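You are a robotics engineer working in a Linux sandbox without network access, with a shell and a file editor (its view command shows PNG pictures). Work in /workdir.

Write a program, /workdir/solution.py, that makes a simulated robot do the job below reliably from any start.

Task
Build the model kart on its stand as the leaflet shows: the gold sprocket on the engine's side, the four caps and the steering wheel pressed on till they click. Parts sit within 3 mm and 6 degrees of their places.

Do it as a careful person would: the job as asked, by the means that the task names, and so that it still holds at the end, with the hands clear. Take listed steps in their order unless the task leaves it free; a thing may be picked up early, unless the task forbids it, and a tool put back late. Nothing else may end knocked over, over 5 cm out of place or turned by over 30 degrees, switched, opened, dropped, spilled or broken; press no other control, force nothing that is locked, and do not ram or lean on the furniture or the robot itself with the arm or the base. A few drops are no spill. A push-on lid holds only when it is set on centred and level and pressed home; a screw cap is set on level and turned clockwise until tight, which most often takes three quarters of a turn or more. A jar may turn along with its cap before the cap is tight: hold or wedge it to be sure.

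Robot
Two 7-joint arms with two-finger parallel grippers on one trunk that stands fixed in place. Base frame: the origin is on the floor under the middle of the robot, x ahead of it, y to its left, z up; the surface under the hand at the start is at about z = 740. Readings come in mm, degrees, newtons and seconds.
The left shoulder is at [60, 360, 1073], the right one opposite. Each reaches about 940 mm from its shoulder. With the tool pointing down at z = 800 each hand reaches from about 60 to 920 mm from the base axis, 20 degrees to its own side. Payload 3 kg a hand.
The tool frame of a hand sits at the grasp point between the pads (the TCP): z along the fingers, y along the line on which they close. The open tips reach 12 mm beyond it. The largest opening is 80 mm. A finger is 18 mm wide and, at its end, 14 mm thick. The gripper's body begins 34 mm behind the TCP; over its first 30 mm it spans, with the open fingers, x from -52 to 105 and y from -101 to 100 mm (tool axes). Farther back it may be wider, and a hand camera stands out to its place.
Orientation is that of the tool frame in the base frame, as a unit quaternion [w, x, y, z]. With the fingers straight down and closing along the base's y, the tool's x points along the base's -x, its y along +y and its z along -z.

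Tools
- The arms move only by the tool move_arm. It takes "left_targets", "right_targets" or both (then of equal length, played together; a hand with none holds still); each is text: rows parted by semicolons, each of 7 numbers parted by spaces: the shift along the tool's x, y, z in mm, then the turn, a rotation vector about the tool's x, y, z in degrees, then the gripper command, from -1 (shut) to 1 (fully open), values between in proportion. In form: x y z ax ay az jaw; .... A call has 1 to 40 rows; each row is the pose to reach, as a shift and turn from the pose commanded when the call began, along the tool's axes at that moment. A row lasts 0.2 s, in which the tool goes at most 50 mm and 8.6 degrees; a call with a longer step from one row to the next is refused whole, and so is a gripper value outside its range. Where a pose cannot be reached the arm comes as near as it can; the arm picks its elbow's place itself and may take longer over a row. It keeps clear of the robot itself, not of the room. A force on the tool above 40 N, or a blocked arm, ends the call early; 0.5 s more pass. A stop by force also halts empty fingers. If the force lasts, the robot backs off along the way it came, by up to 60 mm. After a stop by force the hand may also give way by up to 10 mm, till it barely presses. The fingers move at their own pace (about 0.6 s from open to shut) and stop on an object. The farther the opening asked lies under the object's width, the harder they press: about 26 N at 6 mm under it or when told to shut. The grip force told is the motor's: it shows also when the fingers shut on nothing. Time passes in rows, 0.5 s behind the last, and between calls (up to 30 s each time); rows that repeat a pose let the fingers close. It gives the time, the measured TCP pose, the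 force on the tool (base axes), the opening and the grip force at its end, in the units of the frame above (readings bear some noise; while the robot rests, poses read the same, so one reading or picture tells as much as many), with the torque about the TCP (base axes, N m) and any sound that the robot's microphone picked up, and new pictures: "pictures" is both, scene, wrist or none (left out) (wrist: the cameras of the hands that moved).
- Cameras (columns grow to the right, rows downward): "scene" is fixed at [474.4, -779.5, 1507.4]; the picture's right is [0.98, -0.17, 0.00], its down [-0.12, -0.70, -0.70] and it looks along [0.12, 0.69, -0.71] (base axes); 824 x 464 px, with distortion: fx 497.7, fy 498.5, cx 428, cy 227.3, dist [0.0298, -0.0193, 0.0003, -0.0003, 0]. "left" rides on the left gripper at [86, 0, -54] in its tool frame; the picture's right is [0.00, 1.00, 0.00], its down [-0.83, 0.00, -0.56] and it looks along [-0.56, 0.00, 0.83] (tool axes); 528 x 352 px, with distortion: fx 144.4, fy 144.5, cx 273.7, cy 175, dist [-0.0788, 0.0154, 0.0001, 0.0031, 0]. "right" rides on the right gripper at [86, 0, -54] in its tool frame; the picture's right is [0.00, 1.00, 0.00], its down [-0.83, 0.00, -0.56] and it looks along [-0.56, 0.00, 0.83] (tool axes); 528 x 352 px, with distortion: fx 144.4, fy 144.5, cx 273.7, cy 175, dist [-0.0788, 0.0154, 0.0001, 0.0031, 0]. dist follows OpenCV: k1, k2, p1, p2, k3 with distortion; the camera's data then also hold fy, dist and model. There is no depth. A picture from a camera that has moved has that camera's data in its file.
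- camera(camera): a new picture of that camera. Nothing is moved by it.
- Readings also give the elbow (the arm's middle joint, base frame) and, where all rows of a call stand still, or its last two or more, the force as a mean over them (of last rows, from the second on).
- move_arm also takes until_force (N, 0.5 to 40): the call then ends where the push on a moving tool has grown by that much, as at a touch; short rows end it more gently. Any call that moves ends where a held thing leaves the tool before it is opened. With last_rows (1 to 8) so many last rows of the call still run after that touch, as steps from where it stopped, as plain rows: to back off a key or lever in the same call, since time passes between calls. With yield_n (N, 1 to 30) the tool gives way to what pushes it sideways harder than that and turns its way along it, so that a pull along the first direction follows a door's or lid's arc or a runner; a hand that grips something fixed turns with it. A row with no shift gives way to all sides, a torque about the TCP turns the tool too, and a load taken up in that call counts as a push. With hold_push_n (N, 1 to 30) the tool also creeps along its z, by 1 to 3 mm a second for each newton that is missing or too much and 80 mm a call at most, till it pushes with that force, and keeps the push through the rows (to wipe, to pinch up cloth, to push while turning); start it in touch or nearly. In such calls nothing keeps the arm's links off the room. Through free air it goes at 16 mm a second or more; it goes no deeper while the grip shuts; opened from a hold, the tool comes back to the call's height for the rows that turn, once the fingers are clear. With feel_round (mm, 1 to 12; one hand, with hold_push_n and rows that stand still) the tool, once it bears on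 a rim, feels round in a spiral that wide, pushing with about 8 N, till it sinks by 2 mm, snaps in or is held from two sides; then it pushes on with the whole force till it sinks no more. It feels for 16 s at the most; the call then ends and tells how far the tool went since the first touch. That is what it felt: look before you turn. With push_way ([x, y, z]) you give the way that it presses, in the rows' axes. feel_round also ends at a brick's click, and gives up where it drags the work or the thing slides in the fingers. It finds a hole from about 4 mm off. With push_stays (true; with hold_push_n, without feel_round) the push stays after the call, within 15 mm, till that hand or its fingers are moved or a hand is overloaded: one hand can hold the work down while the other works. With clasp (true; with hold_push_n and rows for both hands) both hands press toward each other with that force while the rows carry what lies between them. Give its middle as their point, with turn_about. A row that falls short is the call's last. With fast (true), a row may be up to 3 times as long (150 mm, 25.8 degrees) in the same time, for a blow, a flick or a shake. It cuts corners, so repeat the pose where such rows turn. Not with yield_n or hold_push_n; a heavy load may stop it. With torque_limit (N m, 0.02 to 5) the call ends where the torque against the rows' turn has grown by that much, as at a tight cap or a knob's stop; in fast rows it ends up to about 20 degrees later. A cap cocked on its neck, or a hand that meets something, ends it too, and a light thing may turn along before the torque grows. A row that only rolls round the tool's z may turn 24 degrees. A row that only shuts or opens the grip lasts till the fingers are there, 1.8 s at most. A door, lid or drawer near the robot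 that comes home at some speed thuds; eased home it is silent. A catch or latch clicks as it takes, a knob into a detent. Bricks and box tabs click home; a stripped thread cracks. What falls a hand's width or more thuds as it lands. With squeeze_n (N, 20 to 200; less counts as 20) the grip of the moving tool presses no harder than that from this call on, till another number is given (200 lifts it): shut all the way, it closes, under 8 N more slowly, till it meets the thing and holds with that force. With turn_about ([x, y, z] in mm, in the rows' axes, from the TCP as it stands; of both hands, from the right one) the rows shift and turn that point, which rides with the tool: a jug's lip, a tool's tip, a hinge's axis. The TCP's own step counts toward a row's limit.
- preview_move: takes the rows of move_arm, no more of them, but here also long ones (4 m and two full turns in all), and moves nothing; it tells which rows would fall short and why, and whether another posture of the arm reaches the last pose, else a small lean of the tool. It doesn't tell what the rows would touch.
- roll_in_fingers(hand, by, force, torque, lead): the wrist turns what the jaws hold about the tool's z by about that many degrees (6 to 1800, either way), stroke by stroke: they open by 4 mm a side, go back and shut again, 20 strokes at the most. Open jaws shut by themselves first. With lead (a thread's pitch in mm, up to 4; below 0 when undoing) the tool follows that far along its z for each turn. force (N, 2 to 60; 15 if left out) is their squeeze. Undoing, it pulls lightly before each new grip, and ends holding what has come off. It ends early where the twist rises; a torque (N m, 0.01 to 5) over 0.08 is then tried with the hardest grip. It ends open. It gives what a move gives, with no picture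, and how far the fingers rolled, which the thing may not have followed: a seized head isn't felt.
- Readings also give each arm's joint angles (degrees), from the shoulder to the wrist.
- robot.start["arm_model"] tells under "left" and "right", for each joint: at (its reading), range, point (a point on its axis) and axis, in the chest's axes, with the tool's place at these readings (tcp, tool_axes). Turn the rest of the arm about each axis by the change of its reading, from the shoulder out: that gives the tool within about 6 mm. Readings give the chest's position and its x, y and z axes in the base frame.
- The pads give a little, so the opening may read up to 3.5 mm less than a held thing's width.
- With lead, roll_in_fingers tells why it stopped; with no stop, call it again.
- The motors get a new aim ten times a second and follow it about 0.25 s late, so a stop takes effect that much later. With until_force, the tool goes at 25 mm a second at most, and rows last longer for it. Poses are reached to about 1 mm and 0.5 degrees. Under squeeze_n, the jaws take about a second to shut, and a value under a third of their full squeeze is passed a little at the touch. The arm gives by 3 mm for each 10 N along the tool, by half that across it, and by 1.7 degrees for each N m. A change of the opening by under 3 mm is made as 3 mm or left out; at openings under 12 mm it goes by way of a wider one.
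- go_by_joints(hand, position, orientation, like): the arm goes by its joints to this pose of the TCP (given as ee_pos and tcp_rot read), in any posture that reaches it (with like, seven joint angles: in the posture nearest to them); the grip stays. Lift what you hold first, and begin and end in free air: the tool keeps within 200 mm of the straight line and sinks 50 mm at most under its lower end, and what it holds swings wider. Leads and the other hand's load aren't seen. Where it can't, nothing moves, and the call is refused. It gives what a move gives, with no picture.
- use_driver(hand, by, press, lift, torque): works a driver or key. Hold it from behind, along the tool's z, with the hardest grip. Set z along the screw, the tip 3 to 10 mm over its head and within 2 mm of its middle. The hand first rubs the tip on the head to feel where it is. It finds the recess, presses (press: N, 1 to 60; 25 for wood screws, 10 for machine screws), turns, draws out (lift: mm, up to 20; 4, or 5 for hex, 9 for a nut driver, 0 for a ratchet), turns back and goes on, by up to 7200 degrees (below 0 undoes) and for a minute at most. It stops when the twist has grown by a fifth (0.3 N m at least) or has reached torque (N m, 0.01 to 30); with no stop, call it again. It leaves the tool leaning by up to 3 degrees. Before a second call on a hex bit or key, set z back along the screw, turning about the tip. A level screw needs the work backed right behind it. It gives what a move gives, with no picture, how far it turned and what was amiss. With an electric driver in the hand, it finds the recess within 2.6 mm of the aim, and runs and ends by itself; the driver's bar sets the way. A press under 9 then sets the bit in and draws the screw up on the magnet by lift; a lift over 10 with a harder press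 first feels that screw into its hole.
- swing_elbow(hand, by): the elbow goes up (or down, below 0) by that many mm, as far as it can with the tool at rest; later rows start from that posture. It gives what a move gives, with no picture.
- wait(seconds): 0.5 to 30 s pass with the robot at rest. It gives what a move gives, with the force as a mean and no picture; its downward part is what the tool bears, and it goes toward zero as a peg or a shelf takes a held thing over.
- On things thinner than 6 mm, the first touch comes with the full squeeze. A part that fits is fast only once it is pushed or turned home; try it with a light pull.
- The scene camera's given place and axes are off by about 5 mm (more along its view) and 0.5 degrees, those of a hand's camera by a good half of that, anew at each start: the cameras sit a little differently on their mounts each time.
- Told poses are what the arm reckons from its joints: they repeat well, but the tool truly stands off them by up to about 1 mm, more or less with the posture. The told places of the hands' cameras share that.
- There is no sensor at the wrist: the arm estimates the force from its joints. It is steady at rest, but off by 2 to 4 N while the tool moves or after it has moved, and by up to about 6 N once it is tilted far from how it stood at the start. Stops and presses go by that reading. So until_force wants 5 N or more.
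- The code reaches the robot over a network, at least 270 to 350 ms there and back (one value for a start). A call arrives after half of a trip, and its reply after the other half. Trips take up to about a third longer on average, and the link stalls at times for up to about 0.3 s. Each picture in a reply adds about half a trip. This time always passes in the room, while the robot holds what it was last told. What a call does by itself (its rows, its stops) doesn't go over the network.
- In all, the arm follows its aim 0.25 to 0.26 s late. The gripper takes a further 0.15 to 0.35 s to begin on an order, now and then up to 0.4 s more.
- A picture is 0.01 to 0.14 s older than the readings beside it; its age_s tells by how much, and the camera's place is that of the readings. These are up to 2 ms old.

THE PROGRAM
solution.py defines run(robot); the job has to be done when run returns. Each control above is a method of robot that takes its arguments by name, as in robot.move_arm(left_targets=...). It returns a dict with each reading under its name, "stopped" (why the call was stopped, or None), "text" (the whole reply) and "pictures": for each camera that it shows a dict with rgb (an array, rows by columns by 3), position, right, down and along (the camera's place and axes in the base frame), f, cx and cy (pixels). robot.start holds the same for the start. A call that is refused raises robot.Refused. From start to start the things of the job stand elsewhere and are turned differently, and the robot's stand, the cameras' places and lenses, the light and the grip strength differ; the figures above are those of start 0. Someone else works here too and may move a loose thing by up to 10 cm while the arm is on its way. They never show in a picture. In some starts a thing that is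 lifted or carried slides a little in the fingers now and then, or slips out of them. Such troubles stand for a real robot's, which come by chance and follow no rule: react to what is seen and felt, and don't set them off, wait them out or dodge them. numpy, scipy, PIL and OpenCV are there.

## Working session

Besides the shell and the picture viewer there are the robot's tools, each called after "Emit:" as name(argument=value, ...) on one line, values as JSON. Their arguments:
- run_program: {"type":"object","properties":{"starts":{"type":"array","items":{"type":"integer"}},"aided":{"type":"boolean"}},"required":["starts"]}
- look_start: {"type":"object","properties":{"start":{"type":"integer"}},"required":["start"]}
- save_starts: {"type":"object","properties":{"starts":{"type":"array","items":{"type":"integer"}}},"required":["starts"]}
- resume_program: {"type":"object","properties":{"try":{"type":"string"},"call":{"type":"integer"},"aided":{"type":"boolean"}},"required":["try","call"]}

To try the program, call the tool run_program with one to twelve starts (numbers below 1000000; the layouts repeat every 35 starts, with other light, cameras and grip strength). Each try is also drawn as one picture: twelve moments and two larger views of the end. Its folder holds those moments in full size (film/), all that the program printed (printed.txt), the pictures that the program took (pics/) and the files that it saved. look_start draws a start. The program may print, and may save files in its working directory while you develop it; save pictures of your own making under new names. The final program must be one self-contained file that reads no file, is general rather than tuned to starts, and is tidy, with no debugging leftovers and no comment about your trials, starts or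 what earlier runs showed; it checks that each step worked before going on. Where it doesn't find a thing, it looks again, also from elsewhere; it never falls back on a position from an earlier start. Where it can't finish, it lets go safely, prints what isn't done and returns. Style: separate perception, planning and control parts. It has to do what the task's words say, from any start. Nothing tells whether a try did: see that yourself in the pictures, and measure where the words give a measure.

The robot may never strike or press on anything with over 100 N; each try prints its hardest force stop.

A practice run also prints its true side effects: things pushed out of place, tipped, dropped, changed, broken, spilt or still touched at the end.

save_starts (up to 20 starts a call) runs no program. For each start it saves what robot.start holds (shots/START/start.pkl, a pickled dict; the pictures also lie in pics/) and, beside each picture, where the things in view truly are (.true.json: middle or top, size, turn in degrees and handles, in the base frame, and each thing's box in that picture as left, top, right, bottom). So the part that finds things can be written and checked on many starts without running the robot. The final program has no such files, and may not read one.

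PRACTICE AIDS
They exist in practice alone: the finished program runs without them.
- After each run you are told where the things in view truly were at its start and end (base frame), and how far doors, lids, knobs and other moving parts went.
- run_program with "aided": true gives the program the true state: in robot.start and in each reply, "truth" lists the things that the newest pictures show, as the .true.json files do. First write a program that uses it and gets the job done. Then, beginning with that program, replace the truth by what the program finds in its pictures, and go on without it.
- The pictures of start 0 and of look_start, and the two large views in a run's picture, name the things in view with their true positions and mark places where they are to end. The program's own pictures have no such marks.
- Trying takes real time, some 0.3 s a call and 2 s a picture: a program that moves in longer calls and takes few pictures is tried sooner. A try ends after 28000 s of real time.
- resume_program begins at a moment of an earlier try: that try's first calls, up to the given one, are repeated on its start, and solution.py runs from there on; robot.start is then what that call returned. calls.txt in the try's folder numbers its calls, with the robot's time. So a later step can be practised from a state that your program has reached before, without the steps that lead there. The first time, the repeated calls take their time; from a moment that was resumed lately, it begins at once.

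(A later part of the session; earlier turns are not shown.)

```bash
cd /workdir; cat src/10_geometry.py src/20_kit.py
```

```text
"""Builds the model kart on its stand with two arms and their hand cameras.

Parts of this file: geometry, the kit (shapes and places), perception, planning, control.
Lengths are in mm, angles in degrees and poses are 4 x 4 matrices.
"""
import itertools

import cv2
import numpy as np
from scipy import ndimage
from scipy.spatial import ConvexHull, cKDTree
from scipy.spatial.transform import Rotation

# ======================================================================================
# Geometry
# ======================================================================================

UP = np.array([0.0, 0.0, 1.0])


def unit(v):
    v = np.asarray(v, float)
    return v / np.maximum(np.linalg.norm(v, axis=-1, keepdims=True), 1e-12)


def dot(a, b):
    return np.einsum("...i,...i->...", a, b)


def frame(origin=(0, 0, 0), axes=None):
    pose = np.eye(4)
    pose[:3, 3] = origin
    if axes is not None:
        pose[:3, :3] = axes
    return pose


def shift(x=0.0, y=0.0, z=0.0):
    return frame((x, y, z))


def turn(x=0.0, y=0.0, z=0.0):
    """The pose turned by a rotation vector."""
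    return frame(axes=Rotation.from_rotvec([x, y, z], degrees=True).as_matrix())


def turns_about(vectors, pivots=(0, 0, 0), shifts=0.0):
    """A stack of poses, each turned by a rotation vector about a pivot and then shifted."""
    poses = np.tile(np.eye(4), (len(vectors), 1, 1))
    poses[:, :3, :3] = Rotation.from_rotvec(vectors, degrees=True).as_matrix()
    pivots = np.broadcast_to(pivots, (len(vectors), 3))
    poses[:, :3, 3] = pivots - np.einsum("nij,nj->ni", poses[:, :3, :3], pivots) + shifts
    return poses


def inverse(pose):
    """Of one pose or of a stack of poses."""
    back = np.zeros_like(pose)
    back[..., :3, :3] = np.swapaxes(pose[..., :3, :3], -1, -2)
    back[..., :3, 3] = -np.einsum("...ji,...j->...i", pose[..., :3, :3], pose[..., :3, 3])
    back[..., 3, 3] = 1
    return back


def carry(pose, points):
    """Points of a body in the outer frame; a stack of poses gives a stack of results."""
    points = np.asarray(points, float)
    origin = pose[..., :3, 3] if points.ndim == 1 else pose[..., None, :3, 3]
    return points @ np.swapaxes(pose[..., :3, :3], -1, -2) + origin


def rotvec(pose):
    return Rotation.from_matrix(pose[..., :3, :3]).as_rotvec(degrees=True)


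def tilt_of(pose):
    return np.degrees(np.arccos(np.clip(pose[..., 2, 2], -1, 1)))


def nudged(pose, step, pivot):
    """The pose shifted by step[:3] and turned by step[3:] about the pivot."""
    return shift(*(pivot + step[:3])) @ turn(*step[3:]) @ shift(*-pivot) @ pose


def gap_between(a, b, point=(0, 0, 0)):
    """Distance at a body point, and angle, between two poses of the body."""
    return (float(np.linalg.norm(carry(a, point) - carry(b, point))),
            float(np.linalg.norm(rotvec(inverse(a) @ b))))


def blend(a, b, share):
    axes = (turn(*(share * rotvec(b @ inverse(a)))) @ a)[:3, :3]
    return frame(a[:3, 3] + share * (b[:3, 3] - a[:3, 3]), axes)


class Piece:
    """A convex solid: the hull of its core points, swollen by a rounding radius."""

    def __init__(self, colour, core, rounding=0.0):
        self.colour, self.core, self.rounding = colour, np.array(core, float), rounding

    def moved(self, pose):
        return Piece(self.colour, carry(pose, self.core), self.rounding)


def span(extent):
    return (-extent, extent) if np.isscalar(extent) else extent


def box(colour, x, y, z, rounding=0.0):
    """A block; each extent is a half width or a pair of bounds."""
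    sides = [(low + rounding, high - rounding) for low, high in map(span, (x, y, z))]
    return Piece(colour, list(itertools.product(*sides)), rounding)


def rod(colour, axis, profile, at=(0, 0, 0), sides=24):
    """A solid turned about an axis; the profile lists (place along the axis, radius)."""
    angles = (np.arange(sides) + 0.5) * 2 * np.pi / sides
    rings = np.vstack([np.c_[np.full(sides, place), radius * np.cos(angles), radius * np.sin(angles)]
                       for place, radius in profile])
    return Piece(colour, np.roll(rings, "xyz".index(axis), axis=1) + at)


def prism(colour, axis, extent, outline, rounding=0.0):
    """An outline in the other two axes, drawn out along an axis."""
    low, high = span(extent)
    layers = [np.insert(np.array(outline, float), "xyz".index(axis), place, axis=1)
              for place in (low + rounding, high - rounding)]
    return Piece(colour, np.vstack(layers), rounding)


def mirrored(axis, *pieces):
    flip = np.diag([-1.0 if name == axis else 1.0 for name in "xyzw"])
    return [*pieces, *(piece.moved(flip) for piece in pieces)]


class Shape:
    """A rigid body of convex pieces, with what is needed to draw it and to keep clear of it."""

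    def __init__(self, pieces, edge_step=1.0, skin_step=2.0):
        self.pieces = pieces
        self.colours = np.array([piece.colour for piece in pieces])
        planes, edges, skin = [], [], []
        for number, piece in enumerate(pieces):
            hull = ConvexHull(piece.core)
            creases = self._creases(hull)
            planes.append(self._planes(piece, hull, creases))
            edges += [self._edge_samples(piece, number, crease, edge_step) for crease in creases]
            skin.append(self._skin_samples(piece, number, hull, creases, skin_step))
        self.planes = np.vstack(planes).astype(np.float32)
        self.first_plane = np.cumsum([0] + [len(block) for block in planes[:-1]])
        self.edges = np.vstack(edges)
        skin = np.vstack(skin)
        skin = skin[self.distance(skin[:, :3] + 0.3 * skin[:, 3:6]) > 0.05]
        self.skin, self.skin_normal, self.skin_area = skin[:, :3], skin[:, 3:6], skin[:, 6]
        self.skin_colour = self.colours[skin[:, 7].astype(int)]
        self.low = np.min([piece.core.min(0) - piece.rounding for piece in pieces], axis=0)
        self.high = np.max([piece.core.max(0) + piece.rounding for piece in pieces], axis=0)
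        self.centre = (self.low + self.high) / 2
        self.radius = float(np.linalg.norm(self.skin - self.centre, axis=1).max())
        around = unit([v for v in itertools.product((-1, 0, 1), repeat=3) if any(v)])
        corners = np.vstack([(piece.core[:, None] + piece.rounding * around).reshape(-1, 3) for piece in pieces])
        self.corners = corners[ConvexHull(corners).vertices]

    @staticmethod
    def _creases(hull):
        normals = hull.equations[:, :3]
        return [(*np.delete(hull.simplices[face], k), normals[face], normals[other])
                for face in range(len(normals)) for k, other in enumerate(hull.neighbors[face])
                if face < other and normals[face] @ normals[other] < 0.9999]

    @staticmethod
    def _planes(piece, hull, creases):
        normals = list(hull.equations[:, :3])
        if piece.rounding:
            normals += [unit(one + other) for _, _, one, other in creases]
        normals = unit(np.unique(np.round(normals, 4) + 0.0, axis=0))
        return np.c_[normals, -(piece.core @ normals.T).max(0) - piece.rounding]

    @staticmethod
    def _edge_samples(piece, number, crease, step):
        """Rows of: point, direction, the normals of both faces, rounding, piece, length."""
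        a, b = piece.core[crease[0]], piece.core[crease[1]]
        length = np.linalg.norm(b - a)
        count = max(1, round(length / step))
        points = a + ((np.arange(count) + 0.5) / count)[:, None] * (b - a)
        rest = np.r_[(b - a) / length, crease[2], crease[3], piece.rounding, number, length / count]
        return np.c_[points, np.tile(rest, (count, 1))]

    @staticmethod
    def _skin_samples(piece, number, hull, creases, step):
        """Rows of: point, normal, area, piece; evenly strewn over the surface."""
        normals, corners = hull.equations[:, :3], piece.core[hull.simplices]
        if piece.rounding:
            swollen = [corners + piece.rounding * normals[:, None]]
            swollen += [piece.core[[a, b]] + piece.rounding * unit(one + other) for a, b, one, other in creases]
            points = np.vstack([block.reshape(-1, 3) for block in swollen])
            hull = ConvexHull(points)
            normals, corners = hull.equations[:, :3], points[hull.simplices]
        areas = np.linalg.norm(np.cross(corners[:, 1] - corners[:, 0], corners[:, 2] - corners[:, 0]), axis=1) / 2
        count = max(12, round(areas.sum() / step ** 2))
        ticks = (np.arange(count) + 0.5) / count * areas.sum()
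        face = np.minimum(np.searchsorted(np.cumsum(areas), ticks), len(areas) - 1)
        u = np.sqrt(np.clip((np.cumsum(areas)[face] - ticks) / np.maximum(areas[face], 1e-9), 0, 1))[:, None]
        v = (np.arange(count) * 0.618034 % 1)[:, None]
        points = (1 - u) * corners[face, 0] + u * (1 - v) * corners[face, 1] + u * v * corners[face, 2]
        return np.c_[points, normals[face], np.full(count, areas.sum() / count), np.full(count, number)]

    def distance(self, points):
        """Roughly the signed distance of points from the body; never too large."""
        points = np.asarray(points, np.float32)
        out = np.empty(len(points), np.float32)
        for start in range(0, len(points), 2000):
            heights = points[start:start + 2000] @ self.planes[:, :3].T + self.planes[:, 3]
            out[start:start + 2000] = np.maximum.reduceat(heights, self.first_plane, axis=1).min(1)
        return out

    def cast(self, eye, rays):
        """Depth and colour of the first hit of unit rays from the eye (infinite depth for none)."""
        depth, colour = np.full(len(rays), np.inf), np.full(len(rays), -1)
        near = np.flatnonzero(np.linalg.norm(np.cross(rays, self.centre - eye), axis=1) < self.radius + 2)
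        heights = (self.planes[:, :3] @ eye + self.planes[:, 3]).astype(np.float32)
        for start in range(0, len(near), 1000):
            rows = near[start:start + 1000]
            slopes = rays[rows].astype(np.float32) @ self.planes[:, :3].T
            slopes[np.abs(slopes) < 1e-7] = 1e-7
            reach = -heights / slopes
            enter = np.maximum.reduceat(np.where(slopes < 0, reach, 0), self.first_plane, axis=1)
            leave = np.minimum.reduceat(np.where(slopes > 0, reach, np.inf), self.first_plane, axis=1)
            enter[enter >= leave] = np.inf
            depth[rows] = enter.min(1)
            colour[rows] = np.where(np.isfinite(depth[rows]), self.colours[enter.argmin(1)], -1)
        return depth, colour

    def contours(self, eye):
        """The rims of all pieces as seen from the eye: edge rows, points and outward directions."""
        sight = eye - self.edges[:, :3]
        rows = np.flatnonzero(dot(sight, self.edges[:, 6:9]) * dot(sight, self.edges[:, 9:12]) < 0)
        edges = self.edges[rows]
        outward = unit(np.cross(edges[:, 3:6], sight[rows]))
        outward *= np.sign(dot(outward, edges[:, 6:9] + edges[:, 9:12]))[:, None]
        return rows, edges[:, :3] + edges[:, 12:13] * outward, outward


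# ======================================================================================
# The kit: shapes of the parts and of the chassis, and where each part belongs
# Each part has the kart's axes (x ahead, y left, z up) and its origin under its sockets.
# ======================================================================================

MAT, WOOD, BLACK, GREY, STEEL, WHITE, RED, ORANGE, YELLOW, GOLD, BLUE, PURPLE, GREEN = range(13)


def rear_axle():
    tyre = [(66.3, 17), (67.5, 19), (71, 20), (89.3, 20), (93, 19), (94.2, 17)]
    return [rod(STEEL, "y", [(-66, 2.9), (66, 2.9)], sides=16),
            rod(STEEL, "y", [(-11, 6.2), (11, 6.2)], sides=16),
            rod(GOLD, "y", [(-30.1, 11.9), (-26.2, 11.9)]),
            rod(BLACK, "y", [(26.2, 9.7), (29, 9.7)]),
            *mirrored("y", rod(STEEL, "y", [(34.5, 5.6), (38.6, 5.6)], sides=16),
                      rod(BLACK, "y", tyre, sides=32),
                      rod(STEEL, "y", [(66.1, 11), (94.5, 11)]))]


def axle_cap():
    return [box(ORANGE, 15, 6, (0, 6.5)),
            prism(ORANGE, "y", 6, [(-14, 7.3), (14, 7.3), (-14, 9.2), (14, 9.2), (-7, 12), (7, 12)], 1)]


def front_wheel():
    tyre = [(14.5, 15), (16.3, 17.5), (21, 18), (28, 18), (32.7, 17.3), (34, 15)]
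    return [box(GREY, 7, 7, (0, 14)),
            box(BLACK, 3.4, 3.4, (-0.1, 14.1)),
            rod(STEEL, "y", [(7, 2.6), (15, 2.6)], (0, 0, 7), sides=12),
            rod(BLACK, "y", tyre, (0, 0, 7), sides=32),
            rod(STEEL, "y", [(14.3, 11), (34.2, 11)], (0, 0, 7))]


def kingpin_cap():
    return [rod(YELLOW, "z", [(0, 7.6), (10.4, 7.6), (12.3, 5.5)])]


def seat():
    return [box(BLACK, 21.8, 14.9, (0, 7.6)),
            box(BLACK, (-25.3, 27.3), 21, (7.6, 11.1), 1.6),
            prism(BLACK, "y", 20.4, [(-24, 8.6), (-22, 9), (-32.1, 56.3), (-35, 55.3)], 1),
            *mirrored("y", prism(BLACK, "y", (19, 22.2), [(-23.8, 9), (25, 9), (24.5, 13.3), (-12, 26.2), (-27.3, 25)], 1),
                      prism(BLACK, "y", (19, 22.2), [(-23.8, 9), (-12, 9), (-12.7, 25), (-27.3, 44.7), (-31.8, 45)], 1))]


def radiator():
    return [box(GREY, 7.8, 13, (0, 7.6)),
            box(GREY, 5, 13, (7.6, 49.5), 1.5),
            rod(BLUE, "z", [(49.5, 3.3), (53.2, 3.3)], sides=16)]


def engine():
    return [box(STEEL, 17, 12, (0, 7.6)),
            box(STEEL, 17, 12, (7.6, 23.2), 2.5),
            box(BLACK, (-10, 13), 11.1, (23, 40)),
            box(RED, (-10, 13), 11, (40, 44), 1),
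            rod(GREEN, "x", [(13, 7.1), (26.8, 7.1)], (0, 0, 29.5)),
            rod(WHITE, "z", [(44, 1.6), (49.3, 1.6)], (1.5, 0, 0), sides=12)]


def fuel_tank():
    return [box(WHITE, 13, 11, (0, 7.7)),
            box(WHITE, 13, 12, (7.7, 27.5), 3),
            rod(BLACK, "z", [(27.5, 4.4), (32.2, 4.4)], sides=16)]


def silencer():
    return [box(BLACK, 6.1, 19.2, (0, 7.3)),
            box(BLACK, 4.8, 15, (7.3, 16.6)),
            rod(STEEL, "y", [(-35.8, 3.7), (-28, 8.7), (28, 8.7), (35.8, 3.7)], (0, 0, 23.7)),
            *mirrored("y", rod(BLACK, "y", [(11, 9), (13.9, 9)], (0, 0, 23.7)))]


def steering_column():
    return [box(GREY, 13.9, 8.9, (0, 7.6)),
            box(GREY, (-9, 1), 5, (7.6, 43), 1.4),
            box(GREY, (-9.9, 1.9), 5.9, (42, 45.5)),
            box(STEEL, (-6, -2), 2, (45.5, 52.5)),
            prism(PURPLE, "y", 5.2, [(7.6, 8.6), (12.5, 8.6), (2, 41), (-1, 41)], 1.2)]


def steering_wheel():
    face = shift(-2.5, 0, 17.2) @ turn(y=-27.8)
    arc = rod(BLACK, "y", [(-3.4, 2.7), (3.4, 2.7)], (18.8, 0, 0), sides=8)
    spoke = box(STEEL, (4.8, 16.6), 2.9, 1.1)
    return [box(BLACK, 5.9, 5.9, (0, 11.5)),
            rod(RED, "z", [(-5.7, 5.3), (2.1, 5.3)], sides=16).moved(face),
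            *(arc.moved(face @ turn(z=angle)) for angle in range(0, 360, 18)),
            *(spoke.moved(face @ turn(z=angle)) for angle in (-80, 80, 180))]


def nose_cone():
    return [box(RED, 8.9, 32, (0, 7.6)),
            prism(RED, "z", (7.7, 22.8), [(-7.1, 62.6), (-7.1, -62.6), (4, 62.4), (4, -62.4), (18.6, 33), (18.6, -33)], 3.3),
            *mirrored("y", box(WHITE, (-4, 17.2), (3.9, 10.1), (22.8, 23.3)))]


def number_panel():
    return [box(RED, 13.9, 11.9, (0, 7.6)),
            prism(RED, "y", 13.9, [(-8.8, 9.3), (14.3, 9.3), (14.5, 11.1), (-14.8, 52.2), (-17.1, 51.2)], 1.6),
            prism(YELLOW, "y", 11, [(10.3, 20.6), (9.8, 20.2), (-6, 42.5), (-5.5, 42.9)])]


def rear_bumper():
    return [box(BLACK, 7.9, 41.7, (0, 7.7)),
            box(BLACK, 8.8, 91.4, (7.8, 20.8), 2.8),
            *mirrored("y", box(BLACK, 8.8, (56, 91.5), (7.8, 27.6), 3.5))]


def side_pod():
    return [box(RED, 41.8, 8.9, (0, 7.7)),
            prism(RED, "z", (7.7, 22.5), [(-47.8, -7), (47.8, -7), (-47.8, 4.7), (47.8, 4.7), (-35, 13.9), (35, 13.9)], 2.8),
            box(WHITE, 35.9, (2.9, 9), (22.5, 22.9))]


def peg(x, y):
    return rod(STEEL, "z", [(0, 2.45), (4.5, 2.45), (7.3, 1.15)], (x, y, 0), sides=12)


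def chassis():
    """Its origin lies on the deck."""
    pegs = [(-44, 0), (-18, 0), (13, 0), (27, 0), (46, 0), (60, 0), (81, 0), (95, 0),
            (-34, 34), (-34, 48), (-50, -40), (-30, -40)]
    paired = [(-134, 30), (-110, 12), (119, 24), (-33, 70), (27, 70)]
    return [box(BLUE, (-140.8, -127), 39.8, (-3.6, 0)),
            box(BLUE, (-117.7, -102.4), 29.6, (-3.6, 0)),
            box(BLUE, (-94.8, -67.2), 44, (-3.6, 0)),
            box(BLUE, (72.1, 87.9), 48, (-3.6, 0.1)),
            box(BLUE, (111.2, 126.8), 33.8, (-3.6, 0)),
            box(BLUE, (-42.8, -25.2), (26.7, 53.8), (-3.6, 0)),
            box(BLUE, (-57.8, -22.2), (-52.7, -26.7), (-3.6, 0)),
            box(GREY, (-59.7, 107.8), 26.7, (-0.8, 0)),
            *(peg(*place) for place in pegs),
            *mirrored("y", *(peg(*place) for place in paired),
                      rod(BLUE, "x", [(-130, 1.9), (120, 1.9)], (0, 28.1, -1.8), sides=12),
                      rod(BLUE, "x", [(-33, 2), (27, 2)], (0, 76, -1.8), sides=12),
                      rod(BLUE, "y", [(28, 2), (71, 2)], (-33, 0, -1.8), sides=12),
                      rod(BLUE, "y", [(28, 2), (71, 2)], (27, 0, -1.8), sides=12),
                      box(BLUE, (-38.8, -27.2), (63.2, 77.8), (-3.6, 0)),
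                      box(BLUE, (21.2, 32.8), (63.2, 77.8), (-3.6, 0)),
                      box(BLUE, (-95.9, -66.1), (40, 52), (-3, 10)),
                      prism(BLUE, "y", (40, 52), [(-95.9, 10), (-85, 10), (-85, 14.5), (-86.5, 17.2), (-95.9, 17.2)]),
                      prism(BLUE, "y", (40, 52), [(-66.1, 10), (-77, 10), (-77, 14.5), (-75.5, 17.2), (-66.1, 17.2)]),
                      rod(BLUE, "z", [(17, 2), (19.5, 2), (22.3, 1.1)], (-91, 46, 0), sides=12),
                      rod(BLUE, "z", [(17, 2), (19.5, 2), (22.3, 1.1)], (-71, 46, 0), sides=12),
                      box(BLUE, (72.8, 87.2), (41, 55), (-4, 3.9)),
                      box(STEEL, (77, 83), (45, 51), (3.9, 17.4)),
                      rod(STEEL, "z", [(17.4, 2.4), (21.5, 2.4), (25, 1.1)], (80, 48, 0), sides=12))]


def stand():
    """In the chassis's frame."""
    return [box(WOOD, (-135, 120), 27.6, (-17, -4)),
            box(WOOD, (-35.2, 25.4), 68.5, (-17, -4)),
            box(WOOD, (56.2, 101.8), 49.8, (-17, -4)),
            box(WOOD, (-107.7, -85), 49.8, (-17, -4)),
            *mirrored("y", box(WOOD, (58.3, 71.1), (30.5, 38.7), (-4, 4.7)),
                      box(WOOD, (88.9, 100.6), (30.5, 38.7), (-4, 4.7)),
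                      box(WOOD, (-106.7, -95.3), (30.5, 38.7), (-4, 4.7)))]


def finger():
    """In the tool's axes, from the middle of its pad's face."""
    return [box(BLACK, 8, (0, 9.8), (-4.8, 11.6)),
            prism(WHITE, "x", 8, [(9.8, 11.5), (14.7, 11.3), (15, -5.3), (9.8, -5.3)]),
            prism(WHITE, "x", 9.6, [(9.8, -4.8), (15.2, -5.3), (26.2, -21.6), (17.6, -22.8)]),
            prism(WHITE, "x", 9.3, [(13, -22), (26.1, -22), (26.4, -40), (11, -40)])]
```

```bash
cd /workdir; cat src/30_views.py src/40_fit.py src/60_reach.py src/80_arms.py
```

```text
# ======================================================================================
# Perception: pictures
# ======================================================================================

CAMERA_IN_TOOL = frame((86, 0, -54)) @ turn(y=-34.2) @ turn(z=90)
LAST_CLEAR_ROW = 272


class View:
    """One picture of a hand camera, with the place that it was taken from."""

    def __init__(self, picture, hand, opening):
        self.hand, self.opening = hand, opening
        self.rgb = np.asarray(picture["rgb"])
        self.focal = np.array([picture["f"], picture.get("fy", picture["f"])])
        self.middle = np.array([picture["cx"], picture["cy"]])
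        self.dist = np.array(picture.get("dist", np.zeros(5)), float)
        axes = np.c_[picture["right"], picture["down"], picture["along"]]
        self.told = frame(picture["position"], Rotation.from_matrix(axes).as_matrix())
        self.pose = self.told
        self.tool = self.told @ inverse(CAMERA_IN_TOOL)
        self.smooth = cv2.GaussianBlur(self.rgb.astype(np.float32), (0, 0), 0.6)

    @property
    def eye(self):
        return self.pose[:3, 3]

    def project(self, points):
        """Pixels of points; those behind the camera come out far off the picture."""
        local = (points - self.eye) @ self.pose[:3, :3]
        depth = np.maximum(local[..., 2], 1e-2)
        x, y = np.clip(local[..., 0] / depth, -4, 4), np.clip(local[..., 1] / depth, -4, 4)
        k1, k2, p1, p2, k3 = self.dist
        r2 = x * x + y * y
        gain = 1 + r2 * (k1 + r2 * (k2 + r2 * k3))
        bent = np.stack([x * gain + 2 * p1 * x * y + p2 * (r2 + 2 * x * x),
                         y * gain + 2 * p2 * x * y + p1 * (r2 + 2 * y * y)], axis=-1)
        return bent * self.focal + self.middle

    def rays(self, pixels):
        lens = np.array([[self.focal[0], 0, self.middle[0]], [0, self.focal[1], self.middle[1]], [0, 0, 1]])
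        flat = cv2.undistortPointsIter(np.asarray(pixels, float).reshape(-1, 1, 2), lens, self.dist,
                                       None, None, (3, 30, 1e-6)).reshape(-1, 2)
        return unit(np.c_[flat, np.ones(len(flat))]) @ self.pose[:3, :3].T

    def holds(self, pixels, margin=3):
        return ((pixels[..., 0] > margin) & (pixels[..., 0] < self.rgb.shape[1] - 1 - margin)
                & (pixels[..., 1] > margin) & (pixels[..., 1] < LAST_CLEAR_ROW))


def sample(image, pixels):
    """Bilinear samples of an image at a two-dimensional array of pixels."""
    pixels = pixels.astype(np.float32)
    return cv2.remap(image, pixels[..., 0], pixels[..., 1], cv2.INTER_LINEAR, borderMode=cv2.BORDER_REPLICATE)


def first_hit(bodies, eye, rays):
    """Depth and colour of what rays meet first among (shape, pose) bodies."""
    depth, colour = np.full(len(rays), np.inf), np.full(len(rays), -1)
    for shape, pose in bodies:
        new_depth, new_colour = shape.cast(carry(inverse(pose), eye), rays @ pose[:3, :3])
        colour = np.where(new_depth < depth, new_colour, colour)
        depth = np.minimum(depth, new_depth)
    return depth, colour


class Outline:
    """The points at which a body should show an edge in a view."""

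    def __init__(self, view, shape, pose, others=(), most=500):
        rows, points, outward = shape.contours(carry(inverse(pose), view.eye))
        points, outward = carry(pose, points), outward @ pose[:3, :3].T
        keep = np.flatnonzero(view.holds(view.project(points)))
        stride = len(keep) // most + 1
        keep = keep[::stride]
        rows, points, outward = rows[keep], points[keep], outward[keep]
        away = np.linalg.norm(points - view.eye, axis=1)
        beside = points + outward * (0.7 * away / view.focal[0])[:, None]
        depth, behind = first_hit([(shape, pose), *others], view.eye, unit(beside - view.eye))
        inside = shape.colours[shape.edges[rows, 13].astype(int)]
        seen = (depth > away - 1.5) & (behind != inside)
        self.rows, self.points, self.outward = rows[seen], points[seen], outward[seen]
        self.inside, self.behind = inside[seen], behind[seen]
        self.pixels = view.project(self.points)
        along = view.project(self.points + 0.1 * shape.edges[self.rows, 3:6] @ pose[:3, :3].T) - self.pixels
        across = view.project(self.points + 0.1 * self.outward) - self.pixels
        normals = unit(np.c_[-along[:, 1], along[:, 0]])
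        self.normals = normals * np.sign(dot(normals, across))[:, None]
        self.scale = np.maximum(dot(self.normals, across) / 0.1, 1e-3)
        self.length = np.linalg.norm(along, axis=1) / 0.1 * shape.edges[self.rows, 14] * stride


def find_edges(view, outline, reach):
    """For each outline point: how far outward the picture's edge lies (pixels), and how clear it is."""
    steps = np.arange(-reach - 1, reach + 1.01, 0.5)
    strips = sample(view.smooth, outline.pixels[:, None] + steps[:, None] * outline.normals[:, None])
    slope = np.linalg.norm(strips[:, 2:] - strips[:, :-2], axis=2)
    before, here, after = slope[:, :-2], slope[:, 1:-1], slope[:, 2:]
    places = steps[2:-2] + 0.25 * (before - after) / np.minimum(before - 2 * here + after, -1e-6)
    clear = np.where((here >= before) & (here > after), here / (here + 14), 0)
    best = np.argmax(clear * np.exp(-0.5 * (np.clip(places, -99, 99) / (0.6 * reach)) ** 2), axis=1)
    rows = np.arange(len(best))
    clear = np.clip((clear[rows, best] - 0.2) / 0.5, 0, 1)
    return np.where(clear > 0, places[rows, best], 0), clear


class Evidence:
    """What one view tells about the pose of one body: outward misses (mm) and their weights."""

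    def __init__(self, view, shape, pose, others, reach, most=400):
        self.outline = outline = Outline(view, shape, pose, others, most)
        if len(outline.points) == 0:
            self.misses = self.weights = self.agreement = np.zeros(0)
            return
        offsets, clear = find_edges(view, outline, reach)
        tolerance = max(0.5, 0.4 * reach)
        self.misses = offsets / outline.scale
        trust = clear / (1 + (offsets / tolerance) ** 2) ** 2
        self.weights = trust * np.minimum(outline.length, 8) / 8 * (outline.scale / (0.6 * tolerance)) ** 2
        self.agreement = clear * np.exp(-0.5 * (offsets / 0.6) ** 2)

    def slopes(self, pivot):
        """Change of the outline with a shift of the body and a turn about the pivot."""
        outward = self.outline.outward
        return np.c_[outward, np.radians(np.cross(self.outline.points - pivot, outward))]


# ======================================================================================
# Planning: what an arm can reach
# ======================================================================================

HANDS = ("left", "right")
SIDE = {"left": 1, "right": -1}
DOWN = turn(y=180)
STRAIGHT_ELBOW = 30


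class Kinematics:
    """The joints of one arm."""

    def __init__(self, start, hand):
        model = start["arm_model"][hand]
        chest = frame(start["chest position"], np.transpose(start["chest axes"]))
        self.at = np.array(model["at"])
        self.low, self.high = np.transpose(model["range"])
        self.points = carry(chest, model["point"])
        self.axes = unit(model["axis"]) @ chest[:3, :3].T
        self.tool = chest @ frame(model["tcp"], Rotation.from_matrix(np.transpose(model["tool_axes"])).as_matrix())
        self.shoulder = self.points[0]

    def forward(self, joints):
        """Tool poses for rows of joint angles, and their change with each joint (per degree)."""
        poses = np.tile(np.eye(4), (len(joints), 1, 1))
        axes, points = [], []
        for k in range(7):
            axes.append(poses[:, :3, :3] @ self.axes[k])
            points.append(poses[:, :3, :3] @ self.points[k] + poses[:, :3, 3])
            poses = poses @ turns_about(np.outer(joints[:, k] - self.at[k], self.axes[k]), self.points[k])
        poses = poses @ self.tool
        axes, levers = np.stack(axes, axis=2), poses[:, :3, 3, None] - np.stack(points, axis=2)
        return poses, np.concatenate([np.radians(np.cross(axes, levers, axis=1)), axes], axis=1)

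    def solve(self, goals):
        """Joint angles with the elbow up for tool poses, and how awkward each is (infinite: out of reach)."""
        goals = np.asarray(goals)
        wrists = goals[:, :3, 3] - 200 * goals[:, :3, 2] - self.shoulder
        joints = np.tile([0.0, 20, 0, 110, 0, 50, -45], (len(goals), 1))
        joints[:, 0] = np.degrees(np.arctan2(wrists[:, 1], wrists[:, 0])) * self.axes[0, 2]
        poses, slopes = self.forward(joints)
        spin = np.transpose(poses[:, :3, :3], (0, 2, 1)) @ goals[:, :3, :3]
        twist = np.arctan2(spin[:, 1, 0] - spin[:, 0, 1], spin[:, 0, 0] + spin[:, 1, 1])
        joints[:, 6] += np.degrees(twist) * np.sign(dot(slopes[:, 3:, 6], poses[:, :3, 2]))
        scale, stiff = np.array([1, 1, 1, 5, 5, 5.0]), np.array([1, 1, 0.15, 1, 1, 1, 1])
        for _ in range(24):
            joints = np.clip(joints, self.low + 5, self.high - 5)
            poses, slopes = self.forward(joints)
            miss = np.c_[goals[:, :3, 3] - poses[:, :3, 3], rotvec(goals @ inverse(poses))]
            slopes = slopes * scale[:, None] * stiff
            across = np.transpose(slopes, (0, 2, 1))
            step = (across @ np.linalg.solve(slopes @ across + 0.3 * np.eye(6), (miss * scale)[..., None]))[..., 0]
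            joints = joints + step * stiff / np.maximum(1, np.abs(step).max(1, keepdims=True) / 20)
        slack = np.minimum(joints - self.low, self.high - joints)
        slack[:, 3] = np.minimum(slack[:, 3], 1.2 * (joints[:, 3] - STRAIGHT_ELBOW))
        awkward = (np.maximum(0, 1 - slack / 35) ** 2).sum(1) + (joints[:, 2] / 60) ** 2
        reached = (np.linalg.norm(miss * scale, axis=1) < 2) & (slack.min(1) > 3)
        return joints, np.where(reached, awkward, np.inf)


# ======================================================================================
# Control: the arms
# ======================================================================================

class Arms:
    """Moves the hands and keeps the newest readings."""

    def __init__(self, robot):
        self.robot, self.reply = robot, robot.start
        self.kinematics = {hand: Kinematics(robot.start, hand) for hand in HANDS}
        self.jaw = {hand: 1.0 for hand in HANDS}

    def pose(self, hand):
        w, x, y, z = self.reply[hand + "_tcp_rot"]
        return frame(self.reply[hand + "_ee_pos"], Rotation.from_quat([x, y, z, w]).as_matrix())

    def opening(self, hand):
        return self.reply[hand + "_grip_width"]

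    def joints(self, hand):
        return np.array(self.reply[hand + "_joint angles"])

    def force(self, hand):
        return np.array(self.reply[hand + "_wrist_force"])

    def play(self, hand, poses, **options):
        """Runs rows that lead through the poses; tells whether nothing stopped them."""
        for first in range(0, len(poses), 40):
            steps = inverse(self.pose(hand)) @ np.array(poses[first:first + 40])
            rows = np.c_[steps[:, :3, 3], rotvec(steps), np.full(len(steps), self.jaw[hand])]
            text = "; ".join(" ".join(f"{value:.3f}" for value in row) for row in rows)
            self.reply = self.robot.move_arm(**{hand + "_targets": text}, **options)
            if self.reply["stopped"]:
                return False
        return True

    def glide(self, hand, *goals, step=42.0, swing=7.5, **options):
        """Goes in straight lines through the goals."""
        poses = [self.pose(hand)]
        for goal in goals:
            distance, angle = gap_between(poses[-1], goal)
            count = max(1, int(np.ceil(max(distance / step, angle / swing))))
            poses += [blend(poses[-1], goal, (k + 1) / count) for k in range(count)]
        return self.play(hand, poses[1:], **options)

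    def travel(self, hand, goal):
        """Goes through free air to the goal, with the wrist turning the way that its joint allows."""
        kinematics = self.kinematics[hand]
        joints = kinematics.solve([goal])[0][0]
        halfway = kinematics.forward((joints + self.joints(hand))[None] / 2)[0][0]
        halfway[:3, 3] = (goal[:3, 3] + self.pose(hand)[:3, 3]) / 2
        wide = abs(joints[6] - self.joints(hand)[6]) > 100
        self.glide(hand, *([halfway] if wide else []), goal)
        if not self.is_at(hand, goal) or abs(self.joints(hand)[2] - joints[2]) > 35:
            x, y, z, w = Rotation.from_matrix(goal[:3, :3]).as_quat()
            print("by joints", self.joints(hand), joints.round(), self.reply["stopped"])
            try:
                self.reply = self.robot.go_by_joints(hand=hand, position=goal[:3, 3].tolist(),
                                                     orientation=[w, x, y, z], like=joints.tolist())
            except self.robot.Refused:
                return False
        return self.is_at(hand, goal)

    def is_at(self, hand, goal):
        distance, angle = gap_between(self.pose(hand), goal)
        return distance < 3 and angle < 2
```

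```bash
cd /workdir; cat solution.py; cat devlib.py; cat build.sh
```

```text
import sys, pickle, time
sys.path.insert(0,'/workdir')
from kart import *
from devlib import proj
def mat(d):
    X,Y=np.meshgrid(np.arange(100,1200,10.),np.arange(-900,900,10.),indexing='ij'); P=np.c_[X.ravel(),Y.ravel(),np.full(X.size,750)]; G=np.zeros(X.size,bool)
    for k,c in d['pictures'].items():
        uv=proj(c,P); im=cv2.GaussianBlur(c['rgb'],(0,0),1).astype(float); Q=(P-c['position'])@np.array(c['along'])/np.linalg.norm(P-c['position'],axis=1)
        ok=(Q>.45)&(uv[:,0]>0)&(uv[:,1]>0)&(uv[:,0]<im.shape[1]-1)&(uv[:,1]<im.shape[0]-1); p=im[uv[ok,1].astype(int),uv[ok,0].astype(int)]
        G[ok]|=(p[:,1]>1.2*p[:,0])&(p[:,1]>1.1*p[:,2])&(p[:,1]>55)
    lab,n=ndimage.label(ndimage.binary_opening(ndimage.binary_closing(G.reshape(X.shape),iterations=2),iterations=2)); m=lab==np.argmax(np.bincount(lab.ravel())[1:])+1
    return (X[m].min()+X[m].max())/2,(Y[m].min()+Y[m].max())/2
def park(h): return shift(430,500*SIDE[h],1050)@DOWN
def probe(A):
    h='left'; A.travel('right',park('right'))
    for ax,angs in (('y',(0,15,30,45,60,75,88,-10,-20,-30,-45,-60,-75)),('x',(15,25,45))):
        for a in angs:
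            R=turn(z=-90 if a>=0 else 90)@DOWN@turn(**{ax:a}) if ax=='y' else DOWN@turn(x=a)
            A.travel(h,shift(760,300,900)@R)
            A.glide(h,shift(760,300,800+(0 if 0<=a<40 and ax=='y' else 70))@R)
            A.glide(h,shift(760,300,745)@R,step=5,until_force=7)
            print(ax,a,'x.z %.2f'%R[2,0],'h %.1f'%(A.pose(h)[2,3]-740),A.force(h),A.reply['left_wrist_torque'],A.reply['stopped'])
            A.glide(h,shift(760,300,900)@R)
def run(robot):
    A=Arms(robot); mx,my=mat(robot.start); shots=[]; truth=[robot.start['truth']]; t0=time.time()
    for h in HANDS: A.travel(h,park(h))
    for h in HANDS:
        sg=SIDE[h]; ys=[y for y in my+np.arange(-465,466,133) if y*sg>0]
        for i,x in enumerate(mx+np.array([-135,10,155])):
            for y in (ys if i%2==0 else ys[::-1]):
                C=[];cost=[]
                for yaw in (0,-45*sg,-90*sg,90*sg,45*sg):
                    for back in (40,80,120,160):
                        for tilt in (0,15):
                            R=turn(z=yaw)@turn(y=-tilt)@DOWN; cam=np.array([x,y,940])-turn(z=yaw)[:3,0]*back
                            C.append(shift(*(cam-R[:3,:3]@CAMERA_IN_TOOL[:3,3]))@R); cost.append(abs(yaw)/90+back/60+tilt/20)
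                cost=np.array(cost)+2*A.kinematics[h].solve(C)[1]; k=np.argmin(cost)
                if np.isinf(cost[k]): print('none',x,y); continue
                A.travel(h,C[k]); o=robot.camera(camera=h); c=dict(o['pictures'][h]); c['cam']=h; c['width']=A.opening(h); c['tag']='s'
                c['rgb']=cv2.imencode('.png',c['rgb'])[1]; shots.append(c); truth.append(o['truth'])
        A.travel(h,park(h))
    pickle.dump(dict(shots=shots,truth=truth,mat=(mx,my)),open('survey.pkl','wb')); print(len(shots),A.reply['time'],time.time()-t0)
    if mx<460: probe(A)
import numpy as np, cv2, pickle, json
from scipy.spatial.transform import Rotation as Rot
def quat2R(q): return Rot.from_quat([q[1],q[2],q[3],q[0]]).as_matrix()
def R2quat(R):
    q=Rot.from_matrix(R).as_quat(); return [q[3],q[0],q[1],q[2]]
def rv(v): return Rot.from_rotvec(np.radians(v)).as_matrix()
def Rz(a): return rv([0,0,a])
def Ry(a): return rv([0,a,0])
def Rx(a): return rv([a,0,0])
DOWN=np.diag([-1.,1,-1])
CAM_P=np.array([86.,0,-54]); 
def _camR():
    a=np.array([-0.5625,0,0.8268]); a/=np.linalg.norm(a); r=np.array([0,1.,0]); d=np.cross(a,r); return np.c_[r,d,a]
CAM_R=_camR()
def campose(c): return np.array(c['position'],float), np.c_[c['right'],c['down'],c['along']]
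def K(c): return np.array([[c['f'],0,c['cx']],[0,c['fy'],c['cy']],[0,0,1.]])
def ray(c,uv):
    n=cv2.undistortPointsIter(np.array(uv,float).reshape(-1,1,2),K(c),np.array(c['dist'],float),None,None,(3,100,1e-9)).reshape(-1,2)
    p,R=campose(c); return (np.c_[n,np.ones(len(n))]@R.T)
def onplane(c,uv,z):
    d=ray(c,uv); p,R=campose(c); return p+d*((z-p[2])/d[:,2])[:,None]
def proj(c,P):
    p,R=campose(c); X=(np.atleast_2d(P)-p)@R
    x=X[:,0]/X[:,2]; y=X[:,1]/X[:,2]; k1,k2,p1,p2,k3=c['dist']; r2=x*x+y*y; g=1+k1*r2+k2*r2*r2+k3*r2**3
    return np.c_[c['f']*(x*g+2*p1*x*y+p2*(r2+2*x*x))+c['cx'], c['fy']*(y*g+p1*(r2+2*y*y)+2*p2*x*y)+c['cy']]
class Dev:
    def __init__(s,robot):
        s.r=robot; s.last=robot.start; s.jaw={'left':1.,'right':1.}; s.shots=[]
    def pose(s,h): return np.array(s.last[h+'_ee_pos'],float), quat2R(s.last[h+'_tcp_rot'])
    def rows(s,h,p,R,jaw,speed=45.,turn=8.):
        p0,R0=s.pose(h); d=R0.T@(np.array(p,float)-p0); w=np.degrees(Rot.from_matrix(R0.T@R).as_rotvec())
        n=max(1,int(np.ceil(max(np.linalg.norm(d)/speed,np.linalg.norm(w)/turn))))
        return [list(d*k/n)+list(w*k/n)+[jaw] for k in range(1,n+1)]
    def txt(s,rows): return '; '.join(' '.join('%.3f'%v for v in r) for r in rows)
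    def move(s,h,p,R=None,jaw=None,speed=45.,turn=8.,hold=0,**kw):
        if R is None: R=s.pose(h)[1]
        if jaw is not None: s.jaw[h]=jaw
        while True:
            rows=s.rows(h,p,R,s.jaw[h],speed,turn); rows+= [rows[-1]]*hold
            s.last=s.r.move_arm(**{h+'_targets':s.txt(rows[:40])},**kw)
            if len(rows)<=40 or s.last['stopped']: break
        p1,R1=s.pose(h); e=np.linalg.norm(p1-p); a=np.degrees(Rot.from_matrix(R1.T@R).magnitude())
        if s.last['stopped'] or e>2 or a>1.5: print('move',h,np.round(p,1),'err %.1f %.1f'%(e,a),s.last['stopped'],s.last[h+'_joint angles'])
        return s.last
    def grip(s,h,jaw,**kw):
        s.jaw[h]=jaw; s.last=s.r.move_arm(**{h+'_targets':'0 0 0 0 0 0 %.3f'%jaw},**kw); return s.last
    def shot(s,h,tag=''):
        o=s.r.camera(camera=h); c=dict(o['pictures'][h]); c['tag']=tag; c['cam']=h
        if h!='scene': c['tcp']=s.pose(h); c['width']=s.last[h+'_grip_width']
        c['truth']=o.get('truth'); s.shots.append(c); return c
    def tool_for_cam(s,campos,target,upv):
        a=np.array(target,float)-campos; a/=np.linalg.norm(a); r=np.cross(a,upv); r/=np.linalg.norm(r); d=np.cross(a,r)
        R=np.c_[r,d,a]@CAM_R.T; return np.array(campos)-R@CAM_P,R
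    def save(s,name='shots.pkl'): pickle.dump(s.shots,open(name,'wb'))
def virt(c,target,half,px=420,gain=1.25,gamma=0.8):
    """re-aimed pinhole crop of picture c round target; returns image, projector"""
    p,R=campose(c); a=np.array(target,float)-p; d=np.linalg.norm(a); a/=d
    r=np.cross(a,[0,0,1.]); 
    if np.linalg.norm(r)<0.2: r=-R[:,0]-a*(a@-R[:,0])
    r/=np.linalg.norm(r); dn=np.cross(a,r); f=px/2/half*d
    u,v=np.meshgrid(np.arange(px)-px/2+.5,np.arange(px)-px/2+.5)
    P=p+(a*f+u.reshape(-1,1)*r+v.reshape(-1,1)*dn)
    uv=np.clip(proj(c,P),-1e4,1e4).astype(np.float32).reshape(px,px,2)
    im=cv2.remap(c['rgb'],uv[...,0],uv[...,1],cv2.INTER_LANCZOS4)
    im=np.clip(255*(im/255.*gain)**gamma,0,255).astype(np.uint8)[:,:,::-1].copy()
    def pr(X):
        X=np.atleast_2d(X)-p; return np.c_[X@r/(X@a)*f+px/2-.5,X@dn/(X@a)*f+px/2-.5]
    return im,pr
def sheet(ims,cols,name):
    ims=list(ims)
    while len(ims)%cols: ims.append(np.zeros_like(ims[0]))
    cv2.imwrite(name,np.vstack([np.hstack(ims[i:i+cols]) for i in range(0,len(ims),cols)]))
#!/bin/bash
cd /workdir; cat src/*.py > kart.py
```

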